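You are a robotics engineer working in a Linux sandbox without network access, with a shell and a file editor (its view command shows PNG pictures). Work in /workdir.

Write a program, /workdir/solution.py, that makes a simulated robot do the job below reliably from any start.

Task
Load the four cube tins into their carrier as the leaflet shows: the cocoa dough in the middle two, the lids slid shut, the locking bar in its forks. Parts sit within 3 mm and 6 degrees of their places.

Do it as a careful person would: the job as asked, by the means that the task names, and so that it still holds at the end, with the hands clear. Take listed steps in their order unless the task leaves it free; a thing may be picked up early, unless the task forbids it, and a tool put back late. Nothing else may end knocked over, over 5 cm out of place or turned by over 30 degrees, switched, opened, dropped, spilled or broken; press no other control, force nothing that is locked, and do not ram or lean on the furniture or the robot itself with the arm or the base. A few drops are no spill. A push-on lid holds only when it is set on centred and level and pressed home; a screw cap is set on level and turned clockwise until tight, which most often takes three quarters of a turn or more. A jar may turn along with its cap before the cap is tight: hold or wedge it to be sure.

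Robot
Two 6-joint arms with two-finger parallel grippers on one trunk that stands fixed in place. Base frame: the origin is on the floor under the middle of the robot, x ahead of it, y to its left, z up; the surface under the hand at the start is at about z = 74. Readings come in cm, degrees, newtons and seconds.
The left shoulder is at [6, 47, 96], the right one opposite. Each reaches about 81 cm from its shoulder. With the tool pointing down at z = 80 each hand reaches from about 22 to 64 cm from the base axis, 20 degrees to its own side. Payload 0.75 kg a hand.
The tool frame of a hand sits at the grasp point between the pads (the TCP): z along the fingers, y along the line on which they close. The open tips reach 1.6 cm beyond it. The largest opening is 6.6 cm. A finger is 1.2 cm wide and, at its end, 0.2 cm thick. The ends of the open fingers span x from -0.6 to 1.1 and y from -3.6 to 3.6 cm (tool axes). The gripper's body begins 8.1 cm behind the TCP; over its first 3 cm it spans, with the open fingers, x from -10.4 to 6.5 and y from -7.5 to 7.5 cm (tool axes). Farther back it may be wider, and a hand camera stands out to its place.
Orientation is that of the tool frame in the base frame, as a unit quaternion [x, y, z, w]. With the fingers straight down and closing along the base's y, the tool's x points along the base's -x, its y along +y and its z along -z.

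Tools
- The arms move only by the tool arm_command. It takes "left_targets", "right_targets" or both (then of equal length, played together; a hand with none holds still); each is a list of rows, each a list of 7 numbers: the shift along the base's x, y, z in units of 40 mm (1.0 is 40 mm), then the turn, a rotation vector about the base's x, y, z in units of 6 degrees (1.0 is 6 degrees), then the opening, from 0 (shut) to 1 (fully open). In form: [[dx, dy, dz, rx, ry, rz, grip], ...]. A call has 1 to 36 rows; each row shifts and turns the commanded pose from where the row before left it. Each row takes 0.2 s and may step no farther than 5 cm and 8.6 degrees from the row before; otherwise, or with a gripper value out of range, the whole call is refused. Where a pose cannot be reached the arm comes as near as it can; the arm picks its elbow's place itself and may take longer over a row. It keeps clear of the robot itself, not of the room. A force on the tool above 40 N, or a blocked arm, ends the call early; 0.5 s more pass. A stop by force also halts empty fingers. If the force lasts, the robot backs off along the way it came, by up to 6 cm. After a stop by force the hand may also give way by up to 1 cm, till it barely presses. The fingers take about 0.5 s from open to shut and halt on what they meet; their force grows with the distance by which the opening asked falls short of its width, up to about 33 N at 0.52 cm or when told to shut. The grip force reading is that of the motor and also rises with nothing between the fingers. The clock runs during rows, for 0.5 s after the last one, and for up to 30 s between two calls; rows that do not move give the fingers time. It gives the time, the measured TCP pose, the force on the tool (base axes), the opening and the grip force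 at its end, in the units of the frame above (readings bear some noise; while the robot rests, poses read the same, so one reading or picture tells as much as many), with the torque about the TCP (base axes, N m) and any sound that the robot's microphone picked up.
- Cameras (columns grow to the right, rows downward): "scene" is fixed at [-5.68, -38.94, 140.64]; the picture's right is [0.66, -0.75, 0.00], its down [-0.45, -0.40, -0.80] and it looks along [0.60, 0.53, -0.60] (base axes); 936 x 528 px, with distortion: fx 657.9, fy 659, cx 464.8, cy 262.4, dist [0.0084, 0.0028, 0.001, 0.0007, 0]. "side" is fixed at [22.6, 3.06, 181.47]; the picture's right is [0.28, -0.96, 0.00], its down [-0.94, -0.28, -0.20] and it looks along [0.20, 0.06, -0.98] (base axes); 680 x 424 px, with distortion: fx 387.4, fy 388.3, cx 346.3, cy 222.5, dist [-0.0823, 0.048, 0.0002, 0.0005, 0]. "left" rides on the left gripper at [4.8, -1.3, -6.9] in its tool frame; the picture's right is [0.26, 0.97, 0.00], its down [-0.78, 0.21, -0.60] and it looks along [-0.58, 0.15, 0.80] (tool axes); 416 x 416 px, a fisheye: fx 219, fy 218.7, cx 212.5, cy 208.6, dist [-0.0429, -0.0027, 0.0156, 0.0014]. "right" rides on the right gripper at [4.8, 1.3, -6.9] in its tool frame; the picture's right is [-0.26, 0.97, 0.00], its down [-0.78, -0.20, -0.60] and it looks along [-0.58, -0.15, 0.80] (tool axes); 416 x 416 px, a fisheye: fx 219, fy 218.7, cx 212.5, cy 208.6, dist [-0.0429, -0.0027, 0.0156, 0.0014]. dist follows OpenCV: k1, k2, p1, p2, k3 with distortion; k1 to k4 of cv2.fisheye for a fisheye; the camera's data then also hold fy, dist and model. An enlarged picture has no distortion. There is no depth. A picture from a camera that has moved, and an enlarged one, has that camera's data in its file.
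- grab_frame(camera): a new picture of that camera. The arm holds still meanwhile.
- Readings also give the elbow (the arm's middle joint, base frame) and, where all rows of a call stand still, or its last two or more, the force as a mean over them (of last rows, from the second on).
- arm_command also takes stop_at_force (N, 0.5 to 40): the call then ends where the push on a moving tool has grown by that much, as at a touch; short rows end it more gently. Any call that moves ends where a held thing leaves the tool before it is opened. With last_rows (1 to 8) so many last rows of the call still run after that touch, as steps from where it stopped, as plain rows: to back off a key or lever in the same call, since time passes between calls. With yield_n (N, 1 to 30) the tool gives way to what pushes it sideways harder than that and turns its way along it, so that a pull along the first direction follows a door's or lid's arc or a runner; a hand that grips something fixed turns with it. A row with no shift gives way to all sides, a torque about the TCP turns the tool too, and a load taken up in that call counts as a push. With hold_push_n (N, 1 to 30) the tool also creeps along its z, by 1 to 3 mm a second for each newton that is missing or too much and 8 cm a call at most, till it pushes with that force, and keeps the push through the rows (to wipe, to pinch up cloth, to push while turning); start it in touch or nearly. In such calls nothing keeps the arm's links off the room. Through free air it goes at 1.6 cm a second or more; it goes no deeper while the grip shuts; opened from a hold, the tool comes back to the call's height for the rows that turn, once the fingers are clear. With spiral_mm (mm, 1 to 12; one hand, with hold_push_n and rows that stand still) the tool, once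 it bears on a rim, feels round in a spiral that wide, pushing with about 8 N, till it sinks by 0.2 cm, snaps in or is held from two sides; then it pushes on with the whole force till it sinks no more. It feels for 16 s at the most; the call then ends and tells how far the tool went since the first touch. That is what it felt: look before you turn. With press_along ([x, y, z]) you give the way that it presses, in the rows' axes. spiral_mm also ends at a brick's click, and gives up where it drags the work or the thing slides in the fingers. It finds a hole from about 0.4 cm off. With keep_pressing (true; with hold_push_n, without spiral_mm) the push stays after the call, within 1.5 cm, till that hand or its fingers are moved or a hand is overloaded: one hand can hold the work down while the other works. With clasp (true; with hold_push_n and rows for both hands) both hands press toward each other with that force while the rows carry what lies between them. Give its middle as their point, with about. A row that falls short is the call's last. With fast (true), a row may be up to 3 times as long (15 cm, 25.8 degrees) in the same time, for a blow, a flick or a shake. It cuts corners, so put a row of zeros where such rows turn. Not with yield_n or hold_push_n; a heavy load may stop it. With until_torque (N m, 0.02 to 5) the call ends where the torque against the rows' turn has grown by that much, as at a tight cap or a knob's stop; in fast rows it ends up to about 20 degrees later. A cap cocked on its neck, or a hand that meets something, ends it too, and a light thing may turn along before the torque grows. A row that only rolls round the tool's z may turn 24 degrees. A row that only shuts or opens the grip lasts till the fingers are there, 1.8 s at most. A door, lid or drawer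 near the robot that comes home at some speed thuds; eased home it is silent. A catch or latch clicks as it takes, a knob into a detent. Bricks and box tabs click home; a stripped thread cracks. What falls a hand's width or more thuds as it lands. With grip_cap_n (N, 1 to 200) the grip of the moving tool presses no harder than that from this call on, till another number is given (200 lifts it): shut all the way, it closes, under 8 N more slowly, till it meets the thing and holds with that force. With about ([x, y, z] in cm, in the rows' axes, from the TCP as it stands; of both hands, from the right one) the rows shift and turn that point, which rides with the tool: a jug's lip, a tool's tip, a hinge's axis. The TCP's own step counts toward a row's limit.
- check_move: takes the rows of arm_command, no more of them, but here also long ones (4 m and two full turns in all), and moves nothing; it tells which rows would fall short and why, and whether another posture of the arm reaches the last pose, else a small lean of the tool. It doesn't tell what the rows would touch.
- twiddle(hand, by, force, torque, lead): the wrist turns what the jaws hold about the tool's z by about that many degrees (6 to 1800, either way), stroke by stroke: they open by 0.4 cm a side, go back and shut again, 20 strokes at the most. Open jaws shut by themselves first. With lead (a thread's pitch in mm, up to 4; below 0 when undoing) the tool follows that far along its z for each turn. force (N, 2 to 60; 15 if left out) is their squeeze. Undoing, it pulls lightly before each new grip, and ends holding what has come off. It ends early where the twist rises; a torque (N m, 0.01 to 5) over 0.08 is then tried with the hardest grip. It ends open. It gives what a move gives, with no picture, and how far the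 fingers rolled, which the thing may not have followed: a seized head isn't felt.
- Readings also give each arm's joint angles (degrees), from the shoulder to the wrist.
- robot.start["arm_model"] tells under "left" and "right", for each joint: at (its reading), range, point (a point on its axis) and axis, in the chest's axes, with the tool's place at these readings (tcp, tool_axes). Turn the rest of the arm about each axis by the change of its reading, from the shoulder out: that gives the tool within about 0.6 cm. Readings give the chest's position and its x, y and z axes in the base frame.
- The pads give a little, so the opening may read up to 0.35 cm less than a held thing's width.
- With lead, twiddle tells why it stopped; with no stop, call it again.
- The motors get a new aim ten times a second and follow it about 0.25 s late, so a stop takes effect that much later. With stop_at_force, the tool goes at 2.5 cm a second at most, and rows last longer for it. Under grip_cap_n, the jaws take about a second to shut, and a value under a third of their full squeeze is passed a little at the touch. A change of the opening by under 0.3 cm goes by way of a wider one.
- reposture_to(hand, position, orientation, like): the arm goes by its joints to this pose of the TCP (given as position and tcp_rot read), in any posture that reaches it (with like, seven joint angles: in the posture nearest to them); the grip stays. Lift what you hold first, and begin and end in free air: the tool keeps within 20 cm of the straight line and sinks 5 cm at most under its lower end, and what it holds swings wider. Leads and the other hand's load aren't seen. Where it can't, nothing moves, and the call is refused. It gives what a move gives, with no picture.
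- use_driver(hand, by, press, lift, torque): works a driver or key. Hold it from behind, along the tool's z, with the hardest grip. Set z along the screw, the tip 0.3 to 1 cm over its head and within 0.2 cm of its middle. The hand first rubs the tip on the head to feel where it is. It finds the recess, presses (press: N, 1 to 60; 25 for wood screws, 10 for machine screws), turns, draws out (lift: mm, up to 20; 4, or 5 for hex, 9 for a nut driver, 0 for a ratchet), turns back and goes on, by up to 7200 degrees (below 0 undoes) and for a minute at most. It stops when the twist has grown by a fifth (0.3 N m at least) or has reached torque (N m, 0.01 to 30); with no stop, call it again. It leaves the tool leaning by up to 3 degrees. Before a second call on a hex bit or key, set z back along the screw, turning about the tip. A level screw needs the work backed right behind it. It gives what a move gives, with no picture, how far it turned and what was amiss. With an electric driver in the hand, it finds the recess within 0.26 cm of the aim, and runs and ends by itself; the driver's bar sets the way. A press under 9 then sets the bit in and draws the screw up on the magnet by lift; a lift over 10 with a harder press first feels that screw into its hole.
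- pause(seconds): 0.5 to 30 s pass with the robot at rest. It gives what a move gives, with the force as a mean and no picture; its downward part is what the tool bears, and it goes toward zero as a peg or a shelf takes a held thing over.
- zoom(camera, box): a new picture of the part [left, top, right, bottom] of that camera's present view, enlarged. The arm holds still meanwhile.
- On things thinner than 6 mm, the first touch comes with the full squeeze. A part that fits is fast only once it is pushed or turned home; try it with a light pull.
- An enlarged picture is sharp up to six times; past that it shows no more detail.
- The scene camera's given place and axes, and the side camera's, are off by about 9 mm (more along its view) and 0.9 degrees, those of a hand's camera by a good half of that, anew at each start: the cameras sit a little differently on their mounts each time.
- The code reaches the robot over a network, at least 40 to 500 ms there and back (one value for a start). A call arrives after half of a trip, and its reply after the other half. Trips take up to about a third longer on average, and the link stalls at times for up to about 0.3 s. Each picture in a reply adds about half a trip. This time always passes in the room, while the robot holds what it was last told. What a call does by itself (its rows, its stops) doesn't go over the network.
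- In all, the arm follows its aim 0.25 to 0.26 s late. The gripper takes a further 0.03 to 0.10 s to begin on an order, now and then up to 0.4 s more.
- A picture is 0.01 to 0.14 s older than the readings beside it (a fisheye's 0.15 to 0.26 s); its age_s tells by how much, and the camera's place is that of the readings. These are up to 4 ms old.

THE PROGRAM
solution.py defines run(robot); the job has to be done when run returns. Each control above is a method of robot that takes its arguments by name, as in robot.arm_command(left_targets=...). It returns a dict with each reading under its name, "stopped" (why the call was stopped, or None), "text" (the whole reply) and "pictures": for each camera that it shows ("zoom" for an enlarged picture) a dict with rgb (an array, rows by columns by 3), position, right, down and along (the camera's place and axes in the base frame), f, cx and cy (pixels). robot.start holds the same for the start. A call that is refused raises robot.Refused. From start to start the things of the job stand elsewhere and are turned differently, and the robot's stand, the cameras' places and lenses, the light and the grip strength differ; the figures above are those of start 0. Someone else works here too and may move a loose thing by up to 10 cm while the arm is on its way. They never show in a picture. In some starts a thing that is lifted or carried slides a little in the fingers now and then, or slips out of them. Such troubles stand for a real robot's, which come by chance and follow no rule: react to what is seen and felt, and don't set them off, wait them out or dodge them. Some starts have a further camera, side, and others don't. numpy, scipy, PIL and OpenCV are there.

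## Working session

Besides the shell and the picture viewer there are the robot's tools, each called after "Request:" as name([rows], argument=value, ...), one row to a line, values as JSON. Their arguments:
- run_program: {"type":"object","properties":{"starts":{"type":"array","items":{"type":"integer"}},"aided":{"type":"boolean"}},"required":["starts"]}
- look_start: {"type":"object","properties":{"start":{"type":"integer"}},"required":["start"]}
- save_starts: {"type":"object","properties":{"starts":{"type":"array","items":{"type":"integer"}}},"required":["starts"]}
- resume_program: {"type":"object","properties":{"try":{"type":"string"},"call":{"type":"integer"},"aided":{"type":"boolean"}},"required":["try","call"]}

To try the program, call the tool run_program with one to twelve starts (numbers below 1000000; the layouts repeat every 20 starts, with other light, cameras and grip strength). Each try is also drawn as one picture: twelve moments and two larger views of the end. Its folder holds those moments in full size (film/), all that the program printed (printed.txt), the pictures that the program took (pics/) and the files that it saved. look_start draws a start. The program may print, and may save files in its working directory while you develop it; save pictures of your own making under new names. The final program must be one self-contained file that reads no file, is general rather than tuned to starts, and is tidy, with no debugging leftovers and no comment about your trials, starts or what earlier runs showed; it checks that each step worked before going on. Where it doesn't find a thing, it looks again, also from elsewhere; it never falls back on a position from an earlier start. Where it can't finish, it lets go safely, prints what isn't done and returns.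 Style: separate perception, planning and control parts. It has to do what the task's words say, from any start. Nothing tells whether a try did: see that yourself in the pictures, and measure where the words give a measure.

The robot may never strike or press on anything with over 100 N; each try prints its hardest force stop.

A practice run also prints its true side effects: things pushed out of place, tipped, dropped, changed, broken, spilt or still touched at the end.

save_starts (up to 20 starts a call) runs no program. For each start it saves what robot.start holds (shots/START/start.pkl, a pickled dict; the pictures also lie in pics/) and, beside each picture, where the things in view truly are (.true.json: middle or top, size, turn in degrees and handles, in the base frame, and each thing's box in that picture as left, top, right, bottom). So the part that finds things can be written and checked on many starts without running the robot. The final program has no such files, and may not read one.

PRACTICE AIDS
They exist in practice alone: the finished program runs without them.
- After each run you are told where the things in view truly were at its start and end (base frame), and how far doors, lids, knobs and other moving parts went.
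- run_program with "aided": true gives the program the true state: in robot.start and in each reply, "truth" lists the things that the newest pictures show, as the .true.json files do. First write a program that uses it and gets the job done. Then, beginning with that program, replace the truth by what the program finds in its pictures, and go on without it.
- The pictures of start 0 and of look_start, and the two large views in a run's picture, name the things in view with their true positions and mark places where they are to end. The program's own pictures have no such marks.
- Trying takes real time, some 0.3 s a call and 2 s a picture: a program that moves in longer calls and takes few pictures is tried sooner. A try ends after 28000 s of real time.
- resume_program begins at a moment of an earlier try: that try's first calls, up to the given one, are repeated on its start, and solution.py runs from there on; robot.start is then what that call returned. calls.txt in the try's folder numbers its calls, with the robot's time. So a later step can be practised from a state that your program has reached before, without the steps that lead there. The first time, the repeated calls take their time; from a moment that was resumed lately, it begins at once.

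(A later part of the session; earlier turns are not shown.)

```bash
cd /workdir && cat src/b4_survey.py src/c_plan.py
```

```text
# ----------------------------------------------------------------------------
# The whole table, from several pictures
# ----------------------------------------------------------------------------

STOCK = {TIN: 4, PLAIN: 2, COCOA: 2, LID: 4, BAR: 1}
TABLE_CELL = 0.5
TABLE_GRID = np.stack(np.meshgrid(np.arange(24, 80, TABLE_CELL), np.arange(-32, 76, TABLE_CELL), [TABLE_Z],
                                  indexing="ij"), -1)[:, :, 0]


class World:
    """What is known of the table: the carrier, the parts in it, the loose parts, and where the wood is bare."""

    def __init__(self):
        self.carrier = None
        self.loaded, self.loose = [], []
        self.room = None

    def parts(self, *but):
        return [part for part in [self.carrier, *self.loaded, *self.loose] if part not in but]

    def assembly(self):
        """The carrier with the tins and lids in it, as one thing to look for."""
        shape = CARRIER.shape
        for part in self.loaded:
            if part.kind in (TIN, LID):
                shape = shape.joined(part.kind.shape, inverse(self.carrier.frame) @ part.frame)
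        level = POCKET_TOP if len(self.loaded) < 3 else POCKETS[0][2, 3] + TIN_HEIGHT
        return Kind(CARRIER.name, shape, level, 0, 180, (0, 180))

    def around(self, part, *but):
        """The parts that may hide some of this one, save those that ride on it."""
        return [other for other in self.parts(part, *but) if other.root is not part
                and apart(other.frame, part.frame)[0] < other.kind.radius + part.kind.radius + 5]

    def fit_in(self, part, base, seat):
        part.base, part.local, part.seat = base, seat, seat
        self.forget(part)
        self.loaded.append(part)

    def forget(self, part):
        self.loaded, self.loose = ([other for other in parts if other is not part] for parts in (self.loaded, self.loose))

    def missing(self):
        known = [part.kind for part in self.loaded + self.loose]
        return [kind for kind, count in STOCK.items() if known.count(kind) < count]

    def spot_carrier(self, sights):
        """The pictures of one hand that show the carrier, each with its fix. The hand's lean need not be known."""
        assembly = self.assembly()
        fixes = [sight.locate(assembly, self.carrier.frame, (1.5, 3.0), 1.5) for sight in sights if self.carrier]
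        if not any(fix.support > 1.15 * SURE and fix.shown > 0.7 for fix in fixes):
            for sight in sights:
                fixes += sight.find(assembly, self.carrier.frame[:3, 3] if self.carrier else below(sight), 22, 0, 30, 3, 3.0)
        best = max(fixes, key=lambda fix: fix.support * (3 + fix.shown), default=None)
        if best is None or best.support < SURE:
            return []
        seen = []
        for sight in sights:
            sight.error = best.error
            fix = max([sight.locate(assembly, best.frame, (1.5, 2.0), 1.1),
                       *sight.find(assembly, best.frame[:3, 3], 3.5, yaw_of(best.frame), 3, 1, 1.1)], key=lambda fix: fix.support)
            if fix.support > 0.88 * best.support and fix.shown > 0.3:
                seen.append((sight, fix))
        return seen

    def anchor(self, sights):
        """Place the carrier so that the hand's path as seen from it matches the path as read."""
        seen = self.spot_carrier(sights)
        while len(seen) > 1:
            read = np.array([sight.reading[:2, 3] for sight, _ in seen]) @ [1, 1j]
            local = np.array([(inverse(fix.frame) @ sight.reading)[:2, 3] for sight, fix in seen]) @ [1, 1j]
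            turn = np.angle(np.vdot(local - local.mean(), read - read.mean()))
            origins = read - local * np.exp(1j * turn)
            misses = np.abs(origins - origins.mean())
            if misses.max() < 0.9:
                self.carrier = self.carrier or Part(CARRIER, None)
                self.carrier.put(pose([origins.mean().real, origins.mean().imag, TABLE_Z], rot_z(np.degrees(turn))))
                return self.align(sights, seen)
            del seen[misses.argmax()]
        return None

    def align(self, sights, seen):
        """Correct each picture's hand by the carrier in it; gives the hand's usual error."""
        for sight, fix in seen:
            sight.tie(fix, self.carrier.frame)
        usual = np.mean([sight.error for sight, _ in seen], 0)
        for sight in set(sights) - set(dict(seen)):
            sight.error = usual
        return usual

    def take_stock(self, sights):
        """Find the loose parts. Tall ones come first, since what they cover cannot be another part."""
        self.loose = []
        for kind in self.missing():
            rivals = []
            for sight in sights:
                rivals += sight.find(kind, below(sight) + [0, 0, kind.rests[0]], 20, 0, 35 if kind is BAR else 180,
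                                     STOCK[kind] + 1, 0.3, self.parts())
            if kind is BAR:
                self.map_room(sights)
                rivals = [self.cross_check(fix, sights) for fix in rivals if fix.support > 0.8 * SURE and self.stands_free(fix)]
            for fix in sorted(rivals, key=lambda fix: -fix.support * (0.5 + fix.shown)):
                alone = all(apart(fix.frame, part.frame)[0] > 3 for part in self.loose + self.loaded)
                if fix.support > SURE and fix.shown > 0.6 and alone and kind in self.missing():
                    self.loose.append(Part(kind, fix.frame))
        self.map_room(sights)

    def map_room(self, sights):
        bare = np.max([sight.bareness(TABLE_GRID, self.parts()) for sight in sights], 0) % 2 == 1
        self.room = TABLE_CELL * ndimage.distance_transform_edt(np.pad(ndimage.median_filter(bare, 5)[1:-1, 1:-1], 1))

    def room_at(self, points):
        """How far the points are from anything on the table that is not a part of the job."""
        return ndimage.map_coordinates(self.room, ((points - TABLE_GRID[0, 0])[:, :2] / TABLE_CELL).T, order=1)

    def stands_free(self, fix):
        points = apply(fix.frame, fix.kind.shape.middles)
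        return np.median(self.room_at(points)) > 0.9 and np.median(ground(points, self.parts(), 0.4)) <= TABLE_Z

    def cross_check(self, fix, sights):
        """Fit a part anew to all the pictures that show most of it."""
        def frame_of(values):
            return fix.frame @ pose([values[0], values[1], 0], rot_z(values[2]))

        looks = [(sight.view, lambda values, sight=sight: inverse(sight.camera()) @ frame_of(values),
                  sight.screens + sight.nearby(self.parts())) for sight in sights]
        shares = [sight.share_shown(fix.kind, look[1](np.zeros(3)), look[2]) for sight, look in zip(sights, looks)]
        looks = [look for look, share in zip(looks, shares) if share >= 0.7 * max(shares)]
        values, support = search(fix.kind.shape, looks, [0.3, 1.5, 1.0], rivals=2)
        return fix._replace(frame=frame_of(values), support=support, shown=max(shares))


def below(sight):
    """The middle of the stretch of table that a survey picture shows."""
    return np.r_[sight.reading[:2, 3] + [3, 0], TABLE_Z]


# ============================================================================
# Planning: clearances, grasps and free places
# ============================================================================

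Grasp = namedtuple("Grasp", "tool opening width depth tipping", defaults=[np.eye(4)])
ROLL_RELEASE = 2 * ROLL_RADIUS + 0.5
ROLL_LANDING = (0, 0, -2.9)  # a roll that lands leaning comes to rest over this point of its axis
TIN_RELEASE = 2 * RIM_HALF + 0.5


def ground(points, parts, margin):
    """The height of the tallest thing under each point or within the margin of it."""
    height = np.full(len(points), TABLE_Z)
    for part in parts:
        low, high = part.kind.shape.bounds.transpose(1, 0, 2)
        local = apply(inverse(part.frame), points)[:, None, :2]
        over = ((local > low[:, :2] - margin) & (local < high[:, :2] + margin)).all(2)
        height = np.maximum(height, (over * (high[:, 2] + part.frame[2, 3])).max(1))
    return height


def headroom(points, parts, margin):
    return (points[:, 2] - ground(points, parts, margin)).min()


def lattice(xs, ys, zs, step=1.5):
    return box(*(np.linspace(low, high, int(abs(high - low) / step) + 2) for low, high in (xs, ys, zs)))


def finger_points(width):
    rings = [finger_solid(1, depth)[4:] for depth in (-1.6, -1.3, -1.0, -0.7, -0.4, 0, 0.5, 1, 2, 3, 4, 5.5)]
    return np.vstack(mirrored(np.vstack(rings) + [0, width / 2, 0]))


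def hand_points(width):
    """Points on the hand in the tool frame: fingers, their slides, the rail, the camera and the block opposite."""
    slides = mirrored(lattice([-1.8, 1.8], [width / 2 + 1, width / 2 + 4.2], [-8, -6.5]))
    return np.vstack([finger_points(width), *slides, lattice([-2.4, 2.4], [-7.5, 7.5], [-11.5, -8.8]),
                      lattice([3.6, 6.5], [-2.6, 2.6], [-9, -6.6]), lattice([-12, -5], [-3, 3], [-15, -9.5], 3)])


def tool_at(tip, rotation):
    return pose(tip - rotation @ TIP, rotation)


def slope(angle):
    return np.tan(np.radians(angle))


def tin_grasp(side, tilt):
    """Across the rim, from outside; slanting fingers take it higher up, so as to pass over the forks."""
    depth = np.interp(tilt, [25, 45], [1.5, 0.95])
    tool = tool_at([-0.3, 0, TIN_HEIGHT - depth], tool_rotation(0, tilt))
    return Grasp(pose(rotation=rot_z(side)) @ tool, FULL_WIDTH, 2 * RIM_HALF, depth + 0.5)


def roll_grasp(heading, tilt):
    """By the top only, since the fingers have little room in a tin."""
    tool = tool_at([0.2 * slope(tilt), 0, ROLL_HEIGHT - 0.95], tool_rotation(0, tilt))
    return Grasp(pose(rotation=rot_z(heading)) @ tool, 5.2, 2 * ROLL_RADIUS, 1.4)


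def lid_grasp(side, tilt):
    """By the tab: by its two edges from behind (side 0), or by its faces from a side."""
    height = LID_TOP + 0.3 + 0.48 * np.sin(np.radians(abs(tilt)))
    tool = tool_at([0.1 + 0.6 * slope(tilt), 0, height], tool_rotation(0, tilt))
    frame = pose([TAB_X, 0, 0], rot_z(side)) @ tool
    return Grasp(frame, 5.0, 2 * TAB_HALF, 1.7) if side == 0 else Grasp(frame, 3.2, 0.26, 1.7)


def bar_grasp(side, tilt, lean=0.0):
    """By the middle of its faces. Leaning fingers reach farther; the bar then tips to lie flat in them."""
    opening = 2.6
    rotation = rot_y(-lean) @ tool_rotation(side, tilt)
    lowest = apply(tool_at(np.zeros(3), rotation), finger_points(opening))[:, 2].min()
    tip = np.array([0, 0, np.interp(lean, [0, 10], [0.65, 0.1]) - lowest])
    return Grasp(tool_at(tip, rotation), opening, 0.6, 1.6, pose(tip, rot_y(-lean)) @ pose(-tip))


def can_grasp(arm, frame, grasp, others):
    tool = frame @ grasp.tool
    return arm.reaches(tool) and headroom(apply(tool, hand_points(grasp.opening)), others, 0.15) > 0.1


def choose_tin(arm, world, pocket):
    """The tin and the grasp with the least tilt that also reaches the pocket; near tins first."""
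    tins = sorted((part for part in world.loose if part.kind is TIN), key=lambda tin: tin.frame[0, 3])
    for turned, tilt, tin, side in itertools.product((45, 100), range(15, 61, 3), tins, (0, 90, -90, 180)):
        if (abs(wrap(yaw_of(tin.frame) + side)) <= turned and arm.reaches(pocket @ tin_grasp(0, tilt).tool)
                and can_grasp(arm, tin.frame, tin_grasp(side, tilt), world.parts(tin))):
            tin.put(tin.frame @ pose(rotation=rot_z(side)))
            return tin, tin_grasp(0, tilt)
    raise Setback("no tin can be brought to its pocket")


def clear_of(tool, width, *parts):
    """The tool pose, raised as far as fingers of that width need to stay off the parts."""
    return raised(tool, max(0.0, 0.15 - headroom(apply(tool, finger_points(width)), parts, 0.1)))


def choose_roll(arm, world, kind, tin):
    """The roll and grasp, and the heading at the tin that lets it be lowered farthest."""
    seat = tin.frame @ ROLL_SEAT
    options = [(clear_of(tool, ROLL_RELEASE, tin)[2, 3] - tool[2, 3] + 0.004 * tilt + 0.002 * abs(heading), heading, tilt)
               for heading in range(-60, 1, 15) for tilt in range(6, 55, 3)
               for tool in [seat @ roll_grasp(heading, tilt).tool] if arm.reaches(tool, 2.5)]
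    rolls = sorted((part for part in world.loose if part.kind is kind), key=lambda roll: -roll.frame[1, 3])
    for (_, heading, tilt), roll, turn in itertools.product(sorted(options), rolls, (-20, -45, 0, -70)):
        frame = pose(roll.frame[:3, 3], rot_z(turn - heading))
        if can_grasp(arm, frame, roll_grasp(heading, tilt), world.parts(roll)):
            roll.put(frame)
            return roll, roll_grasp(heading, tilt)
    raise Setback(f"no {kind.name} can be brought to its tin")


def sliding_grasps(arm, tin):
    """The grasps with which a lid can be slid home on the tin, the least tilted first."""
    grasps = [lid_grasp(0, tilt) for tilt in range(15, 49, 3)]
    return [grasp for grasp in grasps if arm.reaches(tin.frame @ pose([0.4, 0, 0]) @ LID_SHUT @ grasp.tool)]


def choose_lid(arm, world, tin):
    """A lid that the arm can slide onto the tin as it lies, and the grasp; None if there is none."""
    for grasp, lid in itertools.product(sliding_grasps(arm, tin), world.loose):
        if lid.kind is LID and can_grasp(arm, lid.frame, grasp, world.parts(lid)):
            return lid, grasp
    return None


def is_free(world, part, frame, gap):
    points = apply(frame, part.kind.shape.middles[::3])
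    return world.room_at(points).min() > gap and ground(points, world.parts(part), gap).max() <= TABLE_Z


def choose_relay(giver, taker, world, tin):
    """A lid, the giver's grasp, and a free place to which it can bring the lid for the taker."""
    lids = sorted((part for part in world.loose if part.kind is LID),
                  key=lambda lid: np.linalg.norm(lid.frame[:3, 3] - taker.kinematics.shoulder))
    places = [pose([x, y, TABLE_Z], rot_z(yaw)) for x in range(32, 56, 2) for y in range(-14, 14, 2)
              for yaw in (-15, -30, -45)]
    for taking, lid in itertools.product(sliding_grasps(taker, tin), lids):
        others = world.parts(lid)
        free = [place for place in places if taker.reaches(place @ taking.tool, 3.0) and is_free(world, lid, place, 1.5)]
        free.sort(key=lambda place: np.dot(apart(place, lid.frame), [1, 0.05]))
        for tilt, side in itertools.product(range(10, 51, 5), (90, 0, -90)):
            grasp = lid_grasp(side, tilt)
            if can_grasp(giver, lid.frame, grasp, others):
                for place in free:
                    if can_grasp(giver, place, grasp, others) and can_grasp(taker, place, taking, others):
                        return lid, grasp, place
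    raise Setback("no lid can be handed over")


def choose_bar_grasp(arm, world, bar):
    """The most upright grasp of the bar as it stands: its tilt and lean."""
    for lean, tilt in itertools.product(range(0, 43, 2), range(15, 46, 5)):
        if can_grasp(arm, bar.frame, bar_grasp(-90, tilt, lean), world.parts(bar)):
            return tilt, lean
    raise Setback("the bar is out of reach")


def choose_bar_place(arm, world, bar, tilt):
    """A free place where the bar can wait, clear of the lids' way and of the carrier once that is full."""
    grasp = bar_grasp(-90, tilt)
    lids = [Part(LID, world.carrier.frame @ pocket @ LID_SHUT) for pocket in POCKETS]
    places = [pose([x, y, TABLE_Z], rot_z(yaw)) for x in range(34, 62) for y in range(22, 70) for yaw in range(-10, 101, 5)]
    places.sort(key=lambda place: np.linalg.norm(place[:2, 3] - bar.frame[:2, 3]) + 0.2 * abs(yaw_of(place)))
    for place in places:
        if (is_free(world, bar, place, 1.8) and arm.reaches(place @ grasp.tool, 3.0)
                and headroom(apply(place @ grasp.tool, hand_points(grasp.opening)), world.parts(bar) + lids, 0.8) > 0.1):
            return place
    raise Setback("there is no room to set the bar down")
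```

```bash
cd /workdir && cat src/d1_arm.py src/d2_hand.py
```

```text
# ============================================================================
# Control: one arm, steered through its joints' friction
# ============================================================================

class Setback(Exception):
    """A step did not work out; it may be tried again."""


class Arm:
    """Moves a hand to true poses.

    reading is the pose that the motors report, tool the true one as far as the camera has shown it.
    A joint rests anywhere within a band round its aim, so each aim is led by half of that band.
    """

    BAND = np.array([0.2, 1.6, 0.9, 0.0, 0.0, 0.0])
    RUN_UP = np.array([0.6, 1.0, 0.8, 1.0, 1.0, 1.0])

    def __init__(self, robot, side):
        start = robot.start
        self.robot, self.side = robot, side
        self.kinematics = Kinematics(start["arm_model"][side], pose(start["chest position"], np.array(start["chest axes"]).T))
        self.error = np.zeros(6)
        self._read(start)
        self.command = self.reading.copy()
        self.opening = FULL_WIDTH
        self.lead = np.zeros(6)
        self.sag = np.zeros(6)

    def _read(self, reply):
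        key = self.side + "_"
        self.reading = pose(reply[key + "position"], Rotation.from_quat(reply[key + "tcp_rot"]).as_matrix())
        self.joints = self.kinematics.solve(self.reading, np.array(reply[key + "joint angles"])[self.kinematics.live])
        self.width = reply[key + "width"]

    @property
    def tool(self):
        return offset(self.reading, self.error)

    def eased(self, goal):
        """The goal, tilted about the fingertips as far as the elbow needs to stay bent."""
        tip = apply(goal, TIP)
        axis = unit(np.cross(tip - self.kinematics.shoulder, [0, 0, 1]))
        for _ in range(12):
            lack = 1.3 - self.kinematics.spare_reach(offset(goal, -self.error))
            if lack < 0.02:
                return goal
            goal = tool_at(tip, rotvec(3 * min(lack, 3) * axis) @ goal[:3, :3])
        raise Setback(f"the {self.side} arm is too short for a move")

    def reaches(self, goal, spare=1.8):
        """Whether the hand can come down on the pose with the elbow and the wrist both bent."""
        goal = offset(goal, -self.error)
        if self.kinematics.spare_reach(goal) < spare:
            return False
        joints = self.kinematics.follow([raised(goal, height) for height in (0, 3, 6, 9)], np.zeros(6))
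        return self.kinematics.at_ease(joints) and (joints[:, 4] * np.sign(joints[0, 4]) > [14, 14, 10, 6]).all()

    def route(self, start, end, count=25):
        """Poses from start to end: in a straight line, or by the joints where that would wind up the wrist."""
        shares = np.linspace(0, 1, count)
        line = [blend(start, end, share) for share in shares]
        joints = self.kinematics.follow([offset(frame, -self.error) for frame in line], self.joints)
        if abs(joints[-1, 3]) < 100 and np.abs(joints[:, 3]).max() < 135 and np.abs(np.diff(joints[:, 3])).max() < 15:
            return line
        last = self.kinematics.solve(offset(end, -self.error))
        return [offset(self.kinematics.forward(joints[0] + share * (last - joints[0])), self.error) for share in shares]

    def _play(self, aims):
        """Send the aims as rows, and one more to come to rest."""
        rows, last = [], self.command
        for aim in aims + aims[-1:]:
            distance, angle = apart(aim, last)
            count = int(max(distance / 4.5, angle / 8)) + 1
            rows += [[*(difference(aim, last) / count / [4, 4, 4, 6, 6, 6]), self.opening / FULL_WIDTH]] * count
            last = aim
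        for first in range(0, len(rows), 36):
            reply = self.robot.arm_command(**{self.side + "_targets": np.array(rows[first:first + 36]).tolist()})
            self._read(reply)
            if reply["stopped"]:
                self.command = offset(self.reading, -self.sag)
                self.lead[:] = 0
                raise Setback(f"the {self.side} arm was stopped: {reply['stopped']}")
        self.command = last

    def move(self, *goals, pace=2.5, learn=1.0):
        """Go in straight lines through the goals, pace cm a row. learn is how far the move is to teach the sag."""
        aims, last, joints, lead = [], self.reading, self.joints, self.lead
        for goal in goals:
            goal = offset(self.eased(goal), -self.error)
            distance, angle = apart(goal, last)
            count = int(max(distance / pace, angle / min(7.0, 4 * pace))) + 1
            for step in range(1, count + 1):
                wanted = self.kinematics.solve(blend(last, goal, step / count), joints)
                lead = np.clip(lead + (wanted - joints) / 0.15, -1, 1)
                joints = wanted
                aims.append(offset(self.kinematics.forward(joints + lead * self.BAND / 2), -self.sag))
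            last = goal
        self._play(aims)
        self.lead = lead
        distance, angle = apart(self.reading, last)
        if distance > 4 or angle > 8:
            raise Setback(f"the {self.side} hand did not get where it was sent")
        sag = difference(self.kinematics.forward(self.joints + lead * self.BAND / 2), self.command)
        self.sag = self.sag + learn * (sag - self.sag)

    def arrive(self, goal, way=(0, 0, -1)):
        """Reach the goal with a slow run-up of every joint, so that each trails as it will on the way onward."""
        goal = self.eased(goal)
        end = offset(goal, -self.error)
        joints = self.kinematics.solve(end, self.joints)
        back = joints - self.kinematics.solve(shifted(end, 0.8 * unit(way)), joints)
        back = np.sign(back + [0.1, -0.3, 0, 0.1, 0.1, 0.1]) * np.clip(np.abs(back), self.RUN_UP, 2.0)
        start = offset(self.kinematics.forward(joints + back), self.error)
        distance = apart(self.tool, goal)[0]
        self.move(start, *(blend(start, goal, share) for share in np.linspace(0, 1, 7)),
                  pace=max(0.8, distance / 8), learn=0.6 if distance < 1 else 1.0)

    def grip(self, opening):
        self.opening = float(np.clip(opening, 0, FULL_WIDTH))
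        self._play([self.command])


class Hand(Arm):
    """An arm with its camera: looks, lines up by sight, picks and lets go.

    load is the part in the fingers and hold its pose in the tool frame. watcher is a hand that helps to see it.
    """

    watcher = None

    def __init__(self, robot, side, world):
        super().__init__(robot, side)
        self.world = world
        self.mount, self.mount_support = camera_mount(View(robot.start["pictures"][side]), self.reading, self.width)
        self.usual_error = np.zeros(6)
        self.load = self.hold = self.steady_hold = self.picked_at = None
        self.held_width = 0.0

    def fingers(self):
        return [(FINGERS[side], pose([0, side * self.width / 2, 0])) for side in (1, -1)]

    def look(self):
        """Take a picture, and make sure of the load in it."""
        view = View(self.robot.grab_frame(camera=self.side)["pictures"][self.side])
        sight = Sight(view, self.mount, self.reading, self.error, self.fingers())
        if self.load:
            self.load.put(self.tool @ self.hold)
            self.hold, support, slid = sight.grasped(self.load.kind, self.steady_hold, self.world.around(self.load))
            if self.width < 0.6 * self.held_width or support < 0.3:
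                part, self.load = self.load, None
                raise Setback(f"the {part.kind.name} slipped out of the fingers")
            if slid:
                self.steady_hold = self.hold
            sight.screens.append((self.load.kind.shape, inverse(self.mount) @ self.hold))
        sight.error = self.usual_error
        return sight

    def track(self, part):
        """Look at a part and correct where it and the hand are taken to be."""
        sight = self.look()
        part = part.root
        kind = self.world.assembly() if part is self.world.carrier else part.kind
        fix = sight.locate(kind, part.frame, others=self.world.around(part, self.load))
        if fix.support < 0.5:
            raise Setback(f"the {kind.name} is not where it was")
        part.put(fix.frame)
        self.error = sight.error = fix.error
        if self.load and self.watcher:
            del sight.screens[-1]
            self.load.put(self.tool @ self.hold)
            frame, support = gauge(self.load, [0.15, 0.6, 0.3, 2, 1.5, 0.7], [self.watcher.watch(self), sight],
                                   self.world.parts(self.load))
            self.hold = self.steady_hold = inverse(self.tool) @ frame
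        return sight

    def watch(self, other):
        """A picture of the other hand's work at the carrier, tied to where that hand takes the carrier to be."""
        sight, carrier = self.look(), self.world.carrier
        sight.screens += [(shape, inverse(sight.camera()) @ other.tool @ frame) for shape, frame in other.fingers()]
        fix = sight.locate(self.world.assembly(), carrier.frame, (0.8, 3.0), others=self.world.around(carrier))
        if fix.support < 0.5:
            raise Setback(f"the {self.side} camera does not see the carrier")
        sight.tie(fix, carrier.frame)
        return sight

    def placing(self, frame):
        """The tool pose that brings the load to the frame; a load that has swung may be left leaning a little."""
        for lean in range(6):
            tool = frame @ pose(rotation=rotvec(-lean * self.hold[1, :3])) @ inverse(self.hold)
            if self.kinematics.spare_reach(raised(offset(tool, -self.error), 4)) > 0.7:
                return tool
        raise Setback(f"the {self.load.kind.name} has turned too far in the fingers")

    def travel(self, goal):
        """Go to the goal over everything that stands between."""
        body = hand_points(self.width)
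        if self.load:
            body = np.vstack([body, apply(self.hold, self.load.kind.shape.middles)])
        parts, gap = self.world.parts(self.load), 1.6 if self.load else 3.5
        level = min(self.tool[2, 3], goal[2, 3])
        for _ in range(8):
            path = self.route(*(self.eased(raised(end, max(0, level - end[2, 3]))) for end in (self.tool, goal)))
            lack = gap - min(headroom(apply(frame, body), parts, 2.0) for frame in path)
            if lack < 0.2:
                break
            level += lack + 0.3
        stride = 6 if np.dot(apart(path[0], path[-1]), [1, 0.3]) < 15 else 2
        self.move(*path[::stride], goal, pace=2.5 if self.load else 4.0)

    def line_up(self, part, aim, within, way=(0, 0, -1)):
        """Bring the tool to the pose that aim() works out anew after each look at the part."""
        self.travel(raised(aim(), 2.5))
        self.track(part)
        for attempt in range(7):
            self.arrive(aim() if attempt else raised(aim(), 0.3), way)
            self.track(part)
            miss = difference(self.tool, self.eased(aim()))
            if np.linalg.norm(miss * [1, 1, 0.3, 0.09, 0.06, 0.06]) < within * (1 + 0.2 * attempt):
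                return
        raise Setback(f"the {self.side} hand does not line up with the {part.kind.name}")

    def lower(self, part, aim, height, within, depth, focus=(0, 0, 0)):
        """Come down on aim() from a height. If that ends off, go up and come down again, allowing for the miss.

        The miss is that of the fingertips, or of the load's point focus.
        """
        self.line_up(part, lambda: raised(aim(), height), 0.18)
        allowance = np.zeros(3)
        for attempt in range(6):
            self.move(shifted(aim(), allowance), pace=0.5, learn=0)
            self.track(part)
            miss = apply(self.tool - aim(), apply(self.hold, focus) if self.load else TIP)
            if np.linalg.norm(miss[:2]) < within * (1 + 0.2 * attempt) and miss[2] < depth:
                return
            allowance -= np.clip(miss, -0.3, 0.3) * (0.8 if attempt == 0 else 0.5)
            self.move(raised(self.tool, height - miss[2]), pace=0.8, learn=0)
            self.arrive(shifted(raised(aim(), height), allowance * [1, 1, 0]))
        raise Setback(f"the {self.side} hand does not come down true on the {part.kind.name}")

    def drag(self, shift):
        """Inch the fingertips sideways while they bear on something."""
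        goal = apply(self.tool, TIP) + shift
        for _ in range(25):
            miss = (goal - apply(self.tool, TIP)) * [1, 1, 0]
            if np.linalg.norm(miss) < 0.06:
                return
            self._play([shifted(self.command, np.clip(0.6 * miss, -0.15, 0.15))])

    def pick(self, part, grasp):
        self.grip(grasp.opening)
        self.lower(part, lambda: part.frame @ grasp.tool, grasp.depth + 0.5, 0.35, 0.35)
        self.grip(0)
        if not max(grasp.width - 0.6, 0.3 * grasp.width) < self.width < grasp.width + 0.3:
            raise Setback(f"the fingers did not close on the {part.kind.name}")
        hold = inverse(self.tool) @ part.frame
        hold[1, 3] -= apply(hold @ grasp.tool, TIP)[1]
        self.load, self.held_width, self.picked_at = part, self.width, part.frame
        self.hold = self.steady_hold = hold @ grasp.tipping
        self.move(raised(self.tool, 2.0), pace=0.8)
        self.look()
        self.steady_hold = self.hold

    def let_go(self, gap, away=(0, 0, 4.0)):
        """Open by the gap and withdraw."""
        self.load = None
        self.grip(self.width + gap)
        if gap < 0.6 and self.width < self.opening - 0.1:
            self.grip(self.opening - 0.35)
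        self.move(raised(self.tool, 2.5), shifted(self.tool, away), pace=0.8)

    def set_down(self, place):
        part = self.load
        self.travel(raised(place @ inverse(self.hold), 2.5))
        self.look()
        self.arrive(raised(place @ inverse(self.hold), 1.2))
        self.move(raised(place @ inverse(self.hold), -0.1), pace=0.5, learn=0)
        part.put(place)
        self.let_go(2.0)
        self.track(part)
```

```bash
cd /workdir && cat src/e_job.py; cat sm lg ed.py; cat v.py tr.py lib.py
```

```text
# ============================================================================
# The job
# ============================================================================

LOOKOUTS = {"left": [([39, 44, 97], 0, 5), ([56, 44, 97], 0, 10), ([58, 27, 94], -12, 18), ([56, 10, 94], -12, 27),
                     ([39, 16, 97], -12, 8)],
            "right": [([55, -9, 96], 20, 20), ([39, -9, 97], 15, 8)]}
REST = {"left": pose([36, 42, 98], tool_rotation(0, 10)), "right": pose([36, -30, 100], tool_rotation(20, 10))}
WATCH = pose([-17, -13, 17], tool_rotation(25, 42))


class Job:
    def __init__(self, robot):
        self.world = World()
        self.left, self.right = (Hand(robot, side, self.world) for side in ("left", "right"))

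    def tour(self, hand):
        sights = []
        for position, heading, tilt in LOOKOUTS[hand.side]:
            hand.arrive(pose(position, tool_rotation(heading, tilt)))
            sights.append(hand.look())
        hand.move(REST[hand.side], pace=4.0)
        return sights

    def survey(self):
        left, right = self.tour(self.left), self.tour(self.right)
        self.left.usual_error = self.left.error = self.world.anchor(left)
        self.right.usual_error = self.right.error = self.world.align(right, self.world.spot_carrier(right))
        self.world.take_stock(left + right)

    def tin_in(self, slot):
        return next(part for part in self.world.loaded if apart(part.seat, POCKETS[slot])[0] < 0.1)

    def confirm(self, part, spread):
        """Measure how a part sits that has just been let go."""
        sights = [self.left.track(part)]
        if self.left.watcher:
            sights.append(self.left.watcher.watch(self.left))
        frame, support = gauge(part, spread, sights, self.world.around(part))
        part.put(frame, part.base)
        log("CONFIRM", part.kind.name, difference(part.local, part.seat), support)

    def seat(self, base, seat, gap, away=(0, 0, 4.0)):
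        self.world.fit_in(self.left.load, base, seat)
        self.left.let_go(gap, away)

    def load_tin(self, slot):
        hand, carrier = self.left, self.world.carrier
        tin, grasp = choose_tin(hand, self.world, carrier.frame @ POCKETS[slot])
        hand.pick(tin, grasp)
        hand.lower(carrier, lambda: clear_of(hand.placing(carrier.frame @ POCKETS[slot]), TIN_RELEASE, carrier),
                   POCKET_TOP + 0.3, 0.25, 0.45)
        self.seat(carrier, POCKETS[slot], 0.8)
        self.confirm(tin, [0.4, 0.4, 0.6, 4, 4, 2])
        tin.local = tin.seat

    def load_roll(self, slot):
        hand, tin = self.left, self.tin_in(slot)
        roll, grasp = choose_roll(hand, self.world, ROLLS[slot], tin)
        hand.pick(roll, grasp)
        hand.lower(tin, lambda: clear_of(hand.placing(tin.frame @ ROLL_SEAT), ROLL_RELEASE, tin),
                   TIN_HEIGHT - 0.7, 0.12, 0.6, ROLL_LANDING)
        self.seat(tin, ROLL_SEAT, 0.55, (0.7, -0.7, 6.0))
        for _ in range(4):
            self.confirm(roll, [0.3, 0.3, 0.03, 0.1, 0.1, 0.01])
            if apart(roll.local, roll.seat)[0] < 0.2:
                return
            self.centre_roll(roll, grasp)

    def centre_roll(self, roll, grasp):
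        """Draw a roll to the middle of its tin with the shut fingertips on its top."""
        hand = self.left
        lowest = apply(tool_at(np.zeros(3), grasp.tool[:3, :3]), finger_points(0))[:, 2].min()
        touch = tool_at([0, 0, ROLL_HEIGHT - lowest], grasp.tool[:3, :3])
        hand.grip(0)
        hand.line_up(roll, lambda: raised(roll.frame @ touch, 1.3), 0.25)
        hand.move(raised(roll.frame @ touch, -0.4), pace=0.3, learn=0)
        hand.track(roll)
        hand.drag(difference(roll.base.frame @ roll.seat, roll.frame)[:3])
        hand.track(roll)
        hand.move(raised(hand.tool, 2.5), shifted(hand.tool, (0.7, -0.7, 6.0)), pace=2.6)

    def close_tin(self, slot):
        hand, tin, carrier = self.left, self.tin_in(slot), self.world.carrier
        if not choose_lid(hand, self.world, tin):
            self.relay_lid(tin)
        lid, grasp = choose_lid(hand, self.world, tin)
        hand.pick(lid, grasp)

        def slid(back, up=0.0):
            return hand.placing(tin.frame @ pose([-back, 0, up]) @ LID_SHUT)

        hand.line_up(carrier, lambda: slid(6.0, 0.8), 0.14, (1, 0, -1))
        for back, up in ((5.2, -0.05), (4.0, -0.05), (1.5, 0), (-0.25, 0)):
            hand.move(slid(back, up), pace=0.4, learn=0)
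            hand.track(carrier)
        self.seat(tin, LID_SHUT, 2.0)
        self.confirm(lid, [0.6, 0.2, 0.3, 2, 3, 2])
        lid.local = lid.seat

    def relay_lid(self, tin):
        hand = self.right
        lid, grasp, place = choose_relay(hand, self.left, self.world, tin)
        self.left.travel(REST["left"])
        hand.pick(lid, grasp)
        hand.set_down(place)
        hand.travel(REST["right"])

    def fetch_bar(self, bar):
        hand = self.left
        tilt, lean = choose_bar_grasp(hand, self.world, bar)
        place = choose_bar_place(hand, self.world, bar, tilt)
        log("BAR", tilt, lean, place[:2, 3], yaw_of(place))
        hand.pick(bar, bar_grasp(-90, tilt, lean))
        hand.set_down(place)

    def lock(self, bar):
        hand, carrier = self.left, self.world.carrier
        hand.pick(bar, bar_grasp(-90, *choose_bar_grasp(hand, self.world, bar)))
        self.right.travel(carrier.frame @ WATCH)
        hand.watcher = self.right

        def held(x, y, z, dip):
            return hand.placing(carrier.frame @ BAR_SEAT @ pose([x, y, z], rot_x(dip)))

        hand.line_up(carrier, lambda: held(-0.6, 0.45, 4.9, 2), 0.4)
        hand.move(held(-0.6, 0.45, 3.4, 2), pace=0.5)
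        hand.track(carrier)
        for x, y, z, dip in ((-0.05, 0.45, 3.1, 2), (0, 0.45, 2.0, 2), (0, -0.25, 2.0, 2), (0, -0.2, 0, 0)):
            hand.move(clear_of(held(x, y, z, dip), 1.4, *self.world.loaded), pace=0.3, learn=0)
            hand.track(carrier)
        self.seat(carrier, BAR_SEAT, 0.9)
        self.confirm(bar, [0.3, 0.3, 0.8, 2.5, 3, 1])

    def next_step(self):
        done = len(self.world.loaded)
        bar = next((part for part in self.world.loose if part.kind is BAR), None)
        if done == 0 and (inverse(self.world.carrier.frame) @ bar.frame)[0, 3] > 0:
            return self.fetch_bar, bar
        if done < 12:
            return (self.load_tin, self.load_roll, self.close_tin)[done // 4], done % 4
        return self.lock, bar

    def withdraw(self):
        for hand in (self.right, self.left):
            hand.watcher = None
            if hand.load:
                hand.set_down(hand.picked_at)
            elif hand.opening < hand.width:
                hand.grip(hand.width + 0.8)
            hand.move(raised(hand.tool, max(0, TABLE_Z + 14 - hand.tool[2, 3])), pace=1.5)
            hand.travel(REST[hand.side])
            hand.grip(FULL_WIDTH)

    def work(self):
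        for _ in range(6):
            try:
                self.survey()
                while len(self.world.loaded) < 13:
                    step, argument = self.next_step()
                    step(argument)
            except Setback as setback:
                log("SETBACK", setback)
            self.withdraw()
            if len(self.world.loaded) == 13:
                return


def run(robot):
    Job(robot).work()
#!/bin/bash
for d in /workdir/runs/$1*; do /workdir/lg $(basename $d)/ | grep -v 'tip \[.*\]$\|grip\|== load\|== close\|== fetch\|missing \[\]' | grep -v "${2:-zzzz}" | cut -c1-170; done
#!/usr/bin/env python3
"""lg [run] [from to] : brief log, or full for a range of calls"""
import sys,glob,re
a=sys.argv[1:]; import os; d="/workdir/runs/"+a[0].rstrip("/"); d=d if os.path.isdir(d) else sorted(glob.glob(d+"*"))[-1]
L=[re.sub(r' +',' ',l.rstrip()).replace('[ ','[').replace(' track','') for l in open(d+'/log.txt')]
L=[re.sub(r'(?<![\d])0\.','.',l) for l in L]
print(d[14:])
if len(a)>1:
    n=0
    for l in L:
        m=re.match(r'\[(\d+)\]',l); n=int(m[1]) if m else n
        if int(a[1])<=n<=int(a[2]): print(l if len(a)>3 else re.sub(r'\{.*\} ','',l))
else:
    k=0; key=lambda l:(l.split('] ',1)[-1].split('{')[0],'load' in l) if '{' in l else None
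    for l,m in zip(L,L[1:]+['']):
        k+=1
        if key(l) and key(l)==key(m): continue
        if not re.search(r'grip [1-9]|\^\^|^ File|^ r=f|^ step\(',l): print(re.sub(r'\{.*\}',f'x{k}',l)[:200])
        k=0
import re,sys
def sub(f,old,new,count=1):
    p=f'/workdir/src/{f}.py' if not f.endswith('.py') else '/workdir/'+f; s=open(p).read()
    assert s.count(old)>=1,(f,old[:60]); assert count!=1 or s.count(old)==1,('many',f,old[:60])
    open(p,'w').write(s.replace(old,new))
def fn(f,name,new):
    """replace a def (or class) by name with new text ('' deletes)"""
    p=f'/workdir/src/{f}.py' if not f.endswith('.py') else '/workdir/'+f; L=open(p).read().split('\n')
    idx=[i for i,l in enumerate(L) if re.match(r'\s*(def|class) '+name+r'\b',l)]; assert len(idx)==1,(name,idx)
    i=idx[0]; ind=len(L[i])-len(L[i].lstrip()); j=i+1
    while j<len(L) and (not L[j].strip() or len(L[j])-len(L[j].lstrip())>ind): j+=1
    k=j
    while not L[k-1].strip(): k-=1
    new=new.strip('\n')
    open(p,'w').write('\n'.join(L[:i]+(new.split('\n')+L[k:] if new else L[j:])))
"""v.py run n... : overlays of load and nearest parts as the program would fit them"""
from lib import *
r=sys.argv[1]; ims=[]; SC=float(os.environ.get('SC',1.5)); CROP=eval(os.environ.get('CROP','(0,0,416,300)'))
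for n in map(int,sys.argv[2:]):
    if not os.path.exists(f'{rundir(r)}/s/{n:03d}.pkl'): continue
    S,h=sight(r,n); items=[]; f=f'{rundir(r)}/s/{n:03d}.fit'
    if os.path.exists(f):
        for k,T in load(f): items.append((k.shape,T,(0,255,0) if not items else (0,200,255)))
    elif h.load:
        hold,sup,_=S.grasped(h.load.kind,h.hold); items.append((h.load.kind.shape,inverse(h.mount)@hold))
    if os.environ.get('RAW'): items=[]
    g=float(os.environ.get('G',.7)); S.view.rgb=(255*(S.view.rgb/255)**g).astype(np.uint8)
    a,b,c,d=(int(x*SC) for x in CROP); im=draw(S.view,items,SC)[b:d,a:c].copy(); cv2.putText(im,str(n),(3,16),0,.55,(255,0,255),2); ims.append(im)
mont(ims,'pics/a.png',int(os.environ.get('C',3)))
"""tr.py run name [from to]: changes in the truth"""
from lib import *
last=[]
for l in open(rundir(sys.argv[1])+'/truth.jsonl'):
    n,T=json.loads(l)
    for t in T:
        k=(t['name'],*t['centre'],t['yaw'],t['tilt'])
        if sys.argv[2] in t['name'] and k not in last:
            last.append(k)
            if len(sys.argv)<4 or int(sys.argv[3])<=n<=int(sys.argv[4]): print(n,*k)
from dev import *
import time,sys
for f in sorted(glob.glob('/workdir/src/*.py')):
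    if 'c_arm0' not in f: exec(compile(open(f).read(),f,'exec'))
np.set_printoptions(precision=2,floatmode='fixed',sign=' ')
KINDS={'tin carrier':CARRIER,'cube tin':TIN,'sliding lid':LID,'frozen plain dough roll':PLAIN,'frozen cocoa dough roll':COCOA,'locking bar':BAR}
fr=lambda t: pose([*t['centre'][:2],t['foot_top_z'][0]],rot_z(t['yaw']+90))
_K={k.name:k for k in (CARRIER,TIN,LID,PLAIN,COCOA,BAR)}
_OBJ={**{n:k for n,k in _K.items()},**{n+'.shape':k.shape for n,k in _K.items()},'F1':FINGERS[1],'F-1':FINGERS[-1]}
def load(f):
    class U(pickle.Unpickler):
        def persistent_load(s,i): return None if i=='robot' else globals()[i[6:]] if i.startswith('class:') else _OBJ[i]
    return U(open(f,'rb')).load()
def rundir(r): return glob.glob(f'/workdir/runs/{r}*')[0] if not os.path.isdir(f'/workdir/runs/{r}') else f'/workdir/runs/{r}'
def sight(r,n):
    d=load(f'{rundir(r)}/s/{n:03d}.pkl'); d['pic']['rgb']=np.array(Image.open(f'{rundir(r)}/s/{n:03d}.png'))
    h=Hand.__new__(Hand); h.__dict__.update(d['hand']); h.world=W=World(); W.carrier,W.loaded,W.loose=d['parts']
    if W.carrier: W.carrier.local=pose(W.carrier.local[:3,3],rot_z(yaw_of(W.carrier.local)))
    S=Sight(View(d['pic']),h.mount,h.reading,h.usual_error,[(FINGERS[s],pose([0,s*h.width/2,0])) for s in(1,-1)])
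    h.look=lambda *a,**k: S; h.truth=d['truth']
    return S,h
```

View /workdir/start0/pics/000_scene.png

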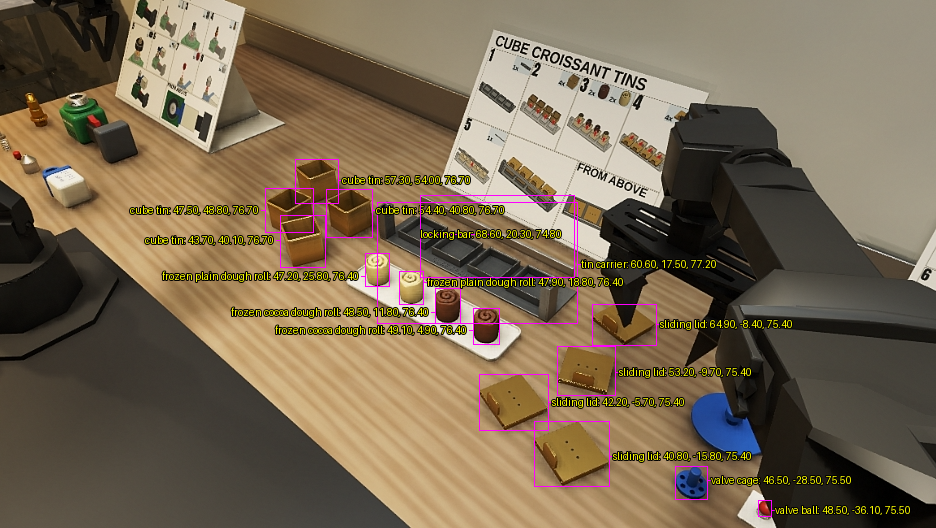

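```bash
cd /workdir && ls runs | tail -12; ./lg 028_start2 537 640 1 | cut -c1-260; ls runs/028_start2 | head -40; cat dev.py mont.py
```

```text
020_start1
020_start2
021_start1
022_start1
023_start1
024_start1
025_start1
026_start1
027_start1
028_start2
028_start3
028_start4
028_start2
[537] l lid {60.2 28.1 -8.0 sh .63 de [-.41 -.44 .40] } .64 tip [-2.39 .25 4.81]
[537] CONFIRM lid [.07 -.04 -.10 -.87 .22 -.51] .7 true [-.09 -.11 3.40] 0
[537] == lock t 868.5 real 878
[538] l grip 2.6 -> 2.61
[540] l bar {51.0 21.6 -2.9 sh .74 de [.11 .00 .64] } .64 tip [-.65 .27 6.15]
[542] l bar {51.0 21.4 -2.9 sh .72 de [.12 .33 .85] } .58 tip [.02 .35 3.03]
[544] l bar {51.0 21.2 -2.9 sh .72 de [.04 .15 .24] } .55 tip [-.04 .17 2.85]
[546] l bar {51.1 21.0 -3.1 sh .72 de [.14 .77 .54] } .62 tip [-.06 .26 .94]
[547] l grip .0 -> .56
[552] HOLD bar dtip [.07 .07 -.18] turn [3.04 -5.65 .64] .66
[553] l carrier {57.9 16.8 -8.9 sh .21 de [-.52 .63 .01] } .75 load [-3.56 .21 11.16 -1.17 2.44 .29] .58 true [-3.73 2.45 11.75] 3
[556] l carrier {57.9 16.8 -8.8 sh .21 de [-.47 .80 .44] } .74 load [-3.66 .12 9.29 1.45 1.39 .00] .55 true [-3.96 2.73 10.25] 6
[559] l carrier {58.1 16.8 -8.8 sh .30 de [-.52 .72 -.68] } .70 load [-3.94 1.98 7.22 1.34 -.68 .06] .55 true [-4.14 3.21 8.35] 8
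[562] l carrier {58.1 16.8 -8.9 sh .29 de [-.46 .92 -.30] } .73 load [-3.08 .01 8.61 5.76 -2.75 .02] .55 true [-3.16 1.43 8.95] 8
[565] l carrier {58.1 16.7 -8.9 sh .23 de [-.52 .67 -.52] } .72 load [-3.17 1.28 6.89 3.29 -1.68 .25] .67 true [-3.11 1.74 6.85] 4
[568] l carrier {58.0 16.7 -8.3 sh .15 de [-.53 .79 .43] } .72 load [-2.85 1.19 6.45 1.77 .72 -.43] .63 true [-2.90 1.20 6.45] 2
[571] l carrier {58.1 16.7 -8.7 sh .16 de [-.54 .86 -.26] } .78 load [-3.00 1.23 6.95 2.30 1.54 -.07] .65 true [-2.91 1.17 6.95] 2
[572] l grip 1.46 -> 1.42
[574] l bar {55.0 17.1 -9.0 sh .56 de [-.44 .73 -.55] } .61 tip [.29 -2.62 7.92]
[575] CONFIRM bar [-.11 .01 .01 .18 -.79 -1.36] .6
[576] r grip 3.0 -> 2.98
[579] r grip 6.6 -> 6.6
[582] l grip 6.6 -> 6.59
[582] == end 941.0 1013
calls.txt
film
film.png
log.txt
pics
printed.txt
s
solution.py
state100.pkl
state119.pkl
state150.pkl
state16.pkl
state171.pkl
state314.pkl
state348.pkl
state37.pkl
state381.pkl
state435.pkl
state489.pkl
state537.pkl
state58.pkl
state79.pkl
truth.jsonl
import json, pickle, glob, os, numpy as np
from PIL import Image
from mont import mont
def loadpic(f):
    f=f.replace('.png','').replace('.json','')
    d=json.load(open(f+'.json')); d['rgb']=np.array(Image.open(f+'.png').convert('RGB')); return d
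def start(i): return pickle.load(open(f'/workdir/shots/{i}/start.pkl','rb'))
def truth(i):
    th={}
    for f in glob.glob(f'/workdir/shots/{i}/pics/*.true.json'):
        for t in json.load(open(f))['things']: th[(t['name'],tuple(t['centre']))]=t
    return [th[k] for k in sorted(th)]
import cv2
def draw(view,items,scale=2,img=None):
    im=cv2.resize(view.rgb,None,fx=scale,fy=scale,interpolation=cv2.INTER_CUBIC) if img is None else img
    for it in items:
        shape,T=it[:2]; col=it[2] if len(it)>2 else (0,255,0)
        sh,ol=shape.visible(np.linalg.inv(T)[:3,3])
        ap=lambda P: P@T[:3,:3].T+T[:3,3]
        a=view.project(ap(shape.middles-.5*shape.halves))[sh]; b=view.project(ap(shape.middles+.5*shape.halves))[sh]
        for p,q in zip(a,b):
            if np.abs(p).max()<5000 and np.abs(q).max()<5000:
                cv2.line(im,tuple((((p+.5)*scale-.5)*16).astype(int)),tuple((((q+.5)*scale-.5)*16).astype(int)),col,1,cv2.LINE_AA,4)
    return im
np.set_printoptions(precision=3,suppress=True,linewidth=200)
def plot(series,out,w=1500,h=260):
    rows=[]
    cols=[(0,0,0),(220,0,0),(0,150,0),(0,0,255),(200,120,0),(160,0,160),(0,160,160)]
    for title,S in series:
        im=np.full((h,w,3),255,np.uint8); lo=min(np.min(s) for s in S); hi=max(np.max(s) for s in S)+1e-6
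        Y=lambda v:(h-8-(np.asarray(v)-lo)/(hi-lo)*(h-16)).astype(int)
        st=0.5 if hi-lo<8 else 5
        for g in np.arange(np.ceil(lo/st)*st,hi,st): cv2.line(im,(0,int(Y(g))),(w,int(Y(g))),(220,220,220)); cv2.putText(im,f'{g:.1f}',(0,int(Y(g))),0,.35,(0,0,0))
        for s,c in zip(S,cols):
            P=np.c_[np.linspace(30,w-5,len(s)).astype(int),Y(s)]; cv2.polylines(im,[P.astype(np.int32)],False,c,1,cv2.LINE_AA)
            for p in P: cv2.circle(im,tuple(map(int,p)),1,c,-1)
        cv2.putText(im,title,(40,14),0,.5,(0,0,0)); im[-1]=0; rows.append(im)
    Image.fromarray(np.vstack(rows)).save(out)
import sys
from PIL import Image
import numpy as np
def mont(files,out,cols=3,h=None):
    ims=[Image.open(f).convert('RGB') if isinstance(f,str) else Image.fromarray(f) for f in files]
    if h: ims=[i.resize((int(i.width*h/i.height),h),Image.LANCZOS) for i in ims]
    rows=[ims[i:i+cols] for i in range(0,len(ims),cols)]
    W=max(sum(i.width for i in r) for r in rows); H=sum(max(i.height for i in r) for r in rows)
    o=Image.new('RGB',(W,H)); y=0
    for r in rows:
        x=0
        for i in r: o.paste(i,(x,y)); x+=i.width
        y+=max(i.height for i in r)
    o.save(out)
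if __name__=='__main__':
    mont(sys.argv[4:],sys.argv[1],int(sys.argv[2]),int(sys.argv[3]))
```

```bash
cd /workdir && ./lg 028_start3 528 640 1 | cut -c1-260; SC=1.6 C=3 CROP="(0,0,416,330)" python3 v.py 028_start2 540 546 555 556 564 565
```

```text
028_start3
[528] l lid {61.2 29.1 -1.6 sh .67 de [-.24 -.46 .26] } .67 tip [-2.07 .14 4.76]
[528] CONFIRM lid [.06 -.02 -.09 .05 .02 -.08] .66 true [-.10 -.00 3.40] 0
[528] == lock t 871.4 real 873
[529] l grip 2.6 -> 2.56
[531] l bar {51.0 22.6 1.0 sh .72 de [.23 -.36 .09] } .65 tip [-.53 -.12 6.21]
[533] l bar {51.1 22.7 1.0 sh .71 de [.13 -.30 -.30] } .70 tip [-.15 -.12 3.09]
[535] l bar {51.1 22.7 1.0 sh .71 de [.11 -.24 -.12] } .64 tip [.04 -.00 2.90]
[537] l bar {51.2 22.7 .8 sh .72 de [.34 -.06 .32] } .73 tip [-.22 .19 .97]
[538] l grip .0 -> .53
[543] HOLD bar dtip [.00 .03 -.12] turn [2.58 -1.86 -.30] .73
[544] l carrier {60.3 18.0 -3.0 sh .33 de [-.41 -.81 -.54] } .68 load [-3.39 -.09 11.02 .92 1.51 1.51] .70 true [-3.50 -.18 11.35] 2
[547] l carrier {60.2 18.0 -2.8 sh .21 de [-.28 -.50 -.00] } .69 load [-3.81 .53 9.51 4.35 .62 .26] .63 true [-4.12 .40 9.65] 4
[550] l carrier {60.3 18.0 -3.0 sh .20 de [-.36 -.20 -.65] } .61 load [-3.93 .45 7.69 1.63 -1.11 .18] .62 true [-4.13 .38 7.85] 3
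[553] l carrier {60.3 18.0 -2.9 sh .27 de [-.42 -.27 -.20] } .65 load [-2.94 .49 7.69 1.32 -1.24 -.65] .61 true [-3.12 .34 7.75] 3
[556] l carrier {60.4 18.0 -2.9 sh .26 de [-.42 -.52 -.63] } .64 load [-2.93 .42 6.88 5.65 -.42 -.77] .70 true [-3.02 .25 6.85] 6
[558] HOLD bar dtip [.23 -.14 .87] turn [-.35 7.59 .51] .71
[559] l carrier {60.2 18.0 -2.8 sh .16 de [-.47 -.47 .54] } .64 load [-2.98 .17 5.39 12.06 .49 -.39] .53 true [-3.00 -.15 6.55] 7
[561] HOLD bar dtip [.17 .01 .20] turn [.13 -3.39 .03] .69
[562] l carrier {60.4 18.4 -3.2 sh .15 de [-.90 -.60 -.56] } .59 load [-3.23 -.07 5.40 -3.98 -2.92 -.50] .48 true [-3.00 -.17 6.55] 8
[563] l grip 1.43 -> 1.4
[565] l bar {57.1 18.1 -3.0 sh .41 de [-.64 -1.57 -.60] } .57 tip [.87 -.03 6.73]
[566] CONFIRM bar [.47 .00 1.12 1.54 1.59 -1.13] .6
[569] r grip 6.6 -> 6.6
[572] l grip 6.6 -> 6.56
[572] == end 940.7 987
```

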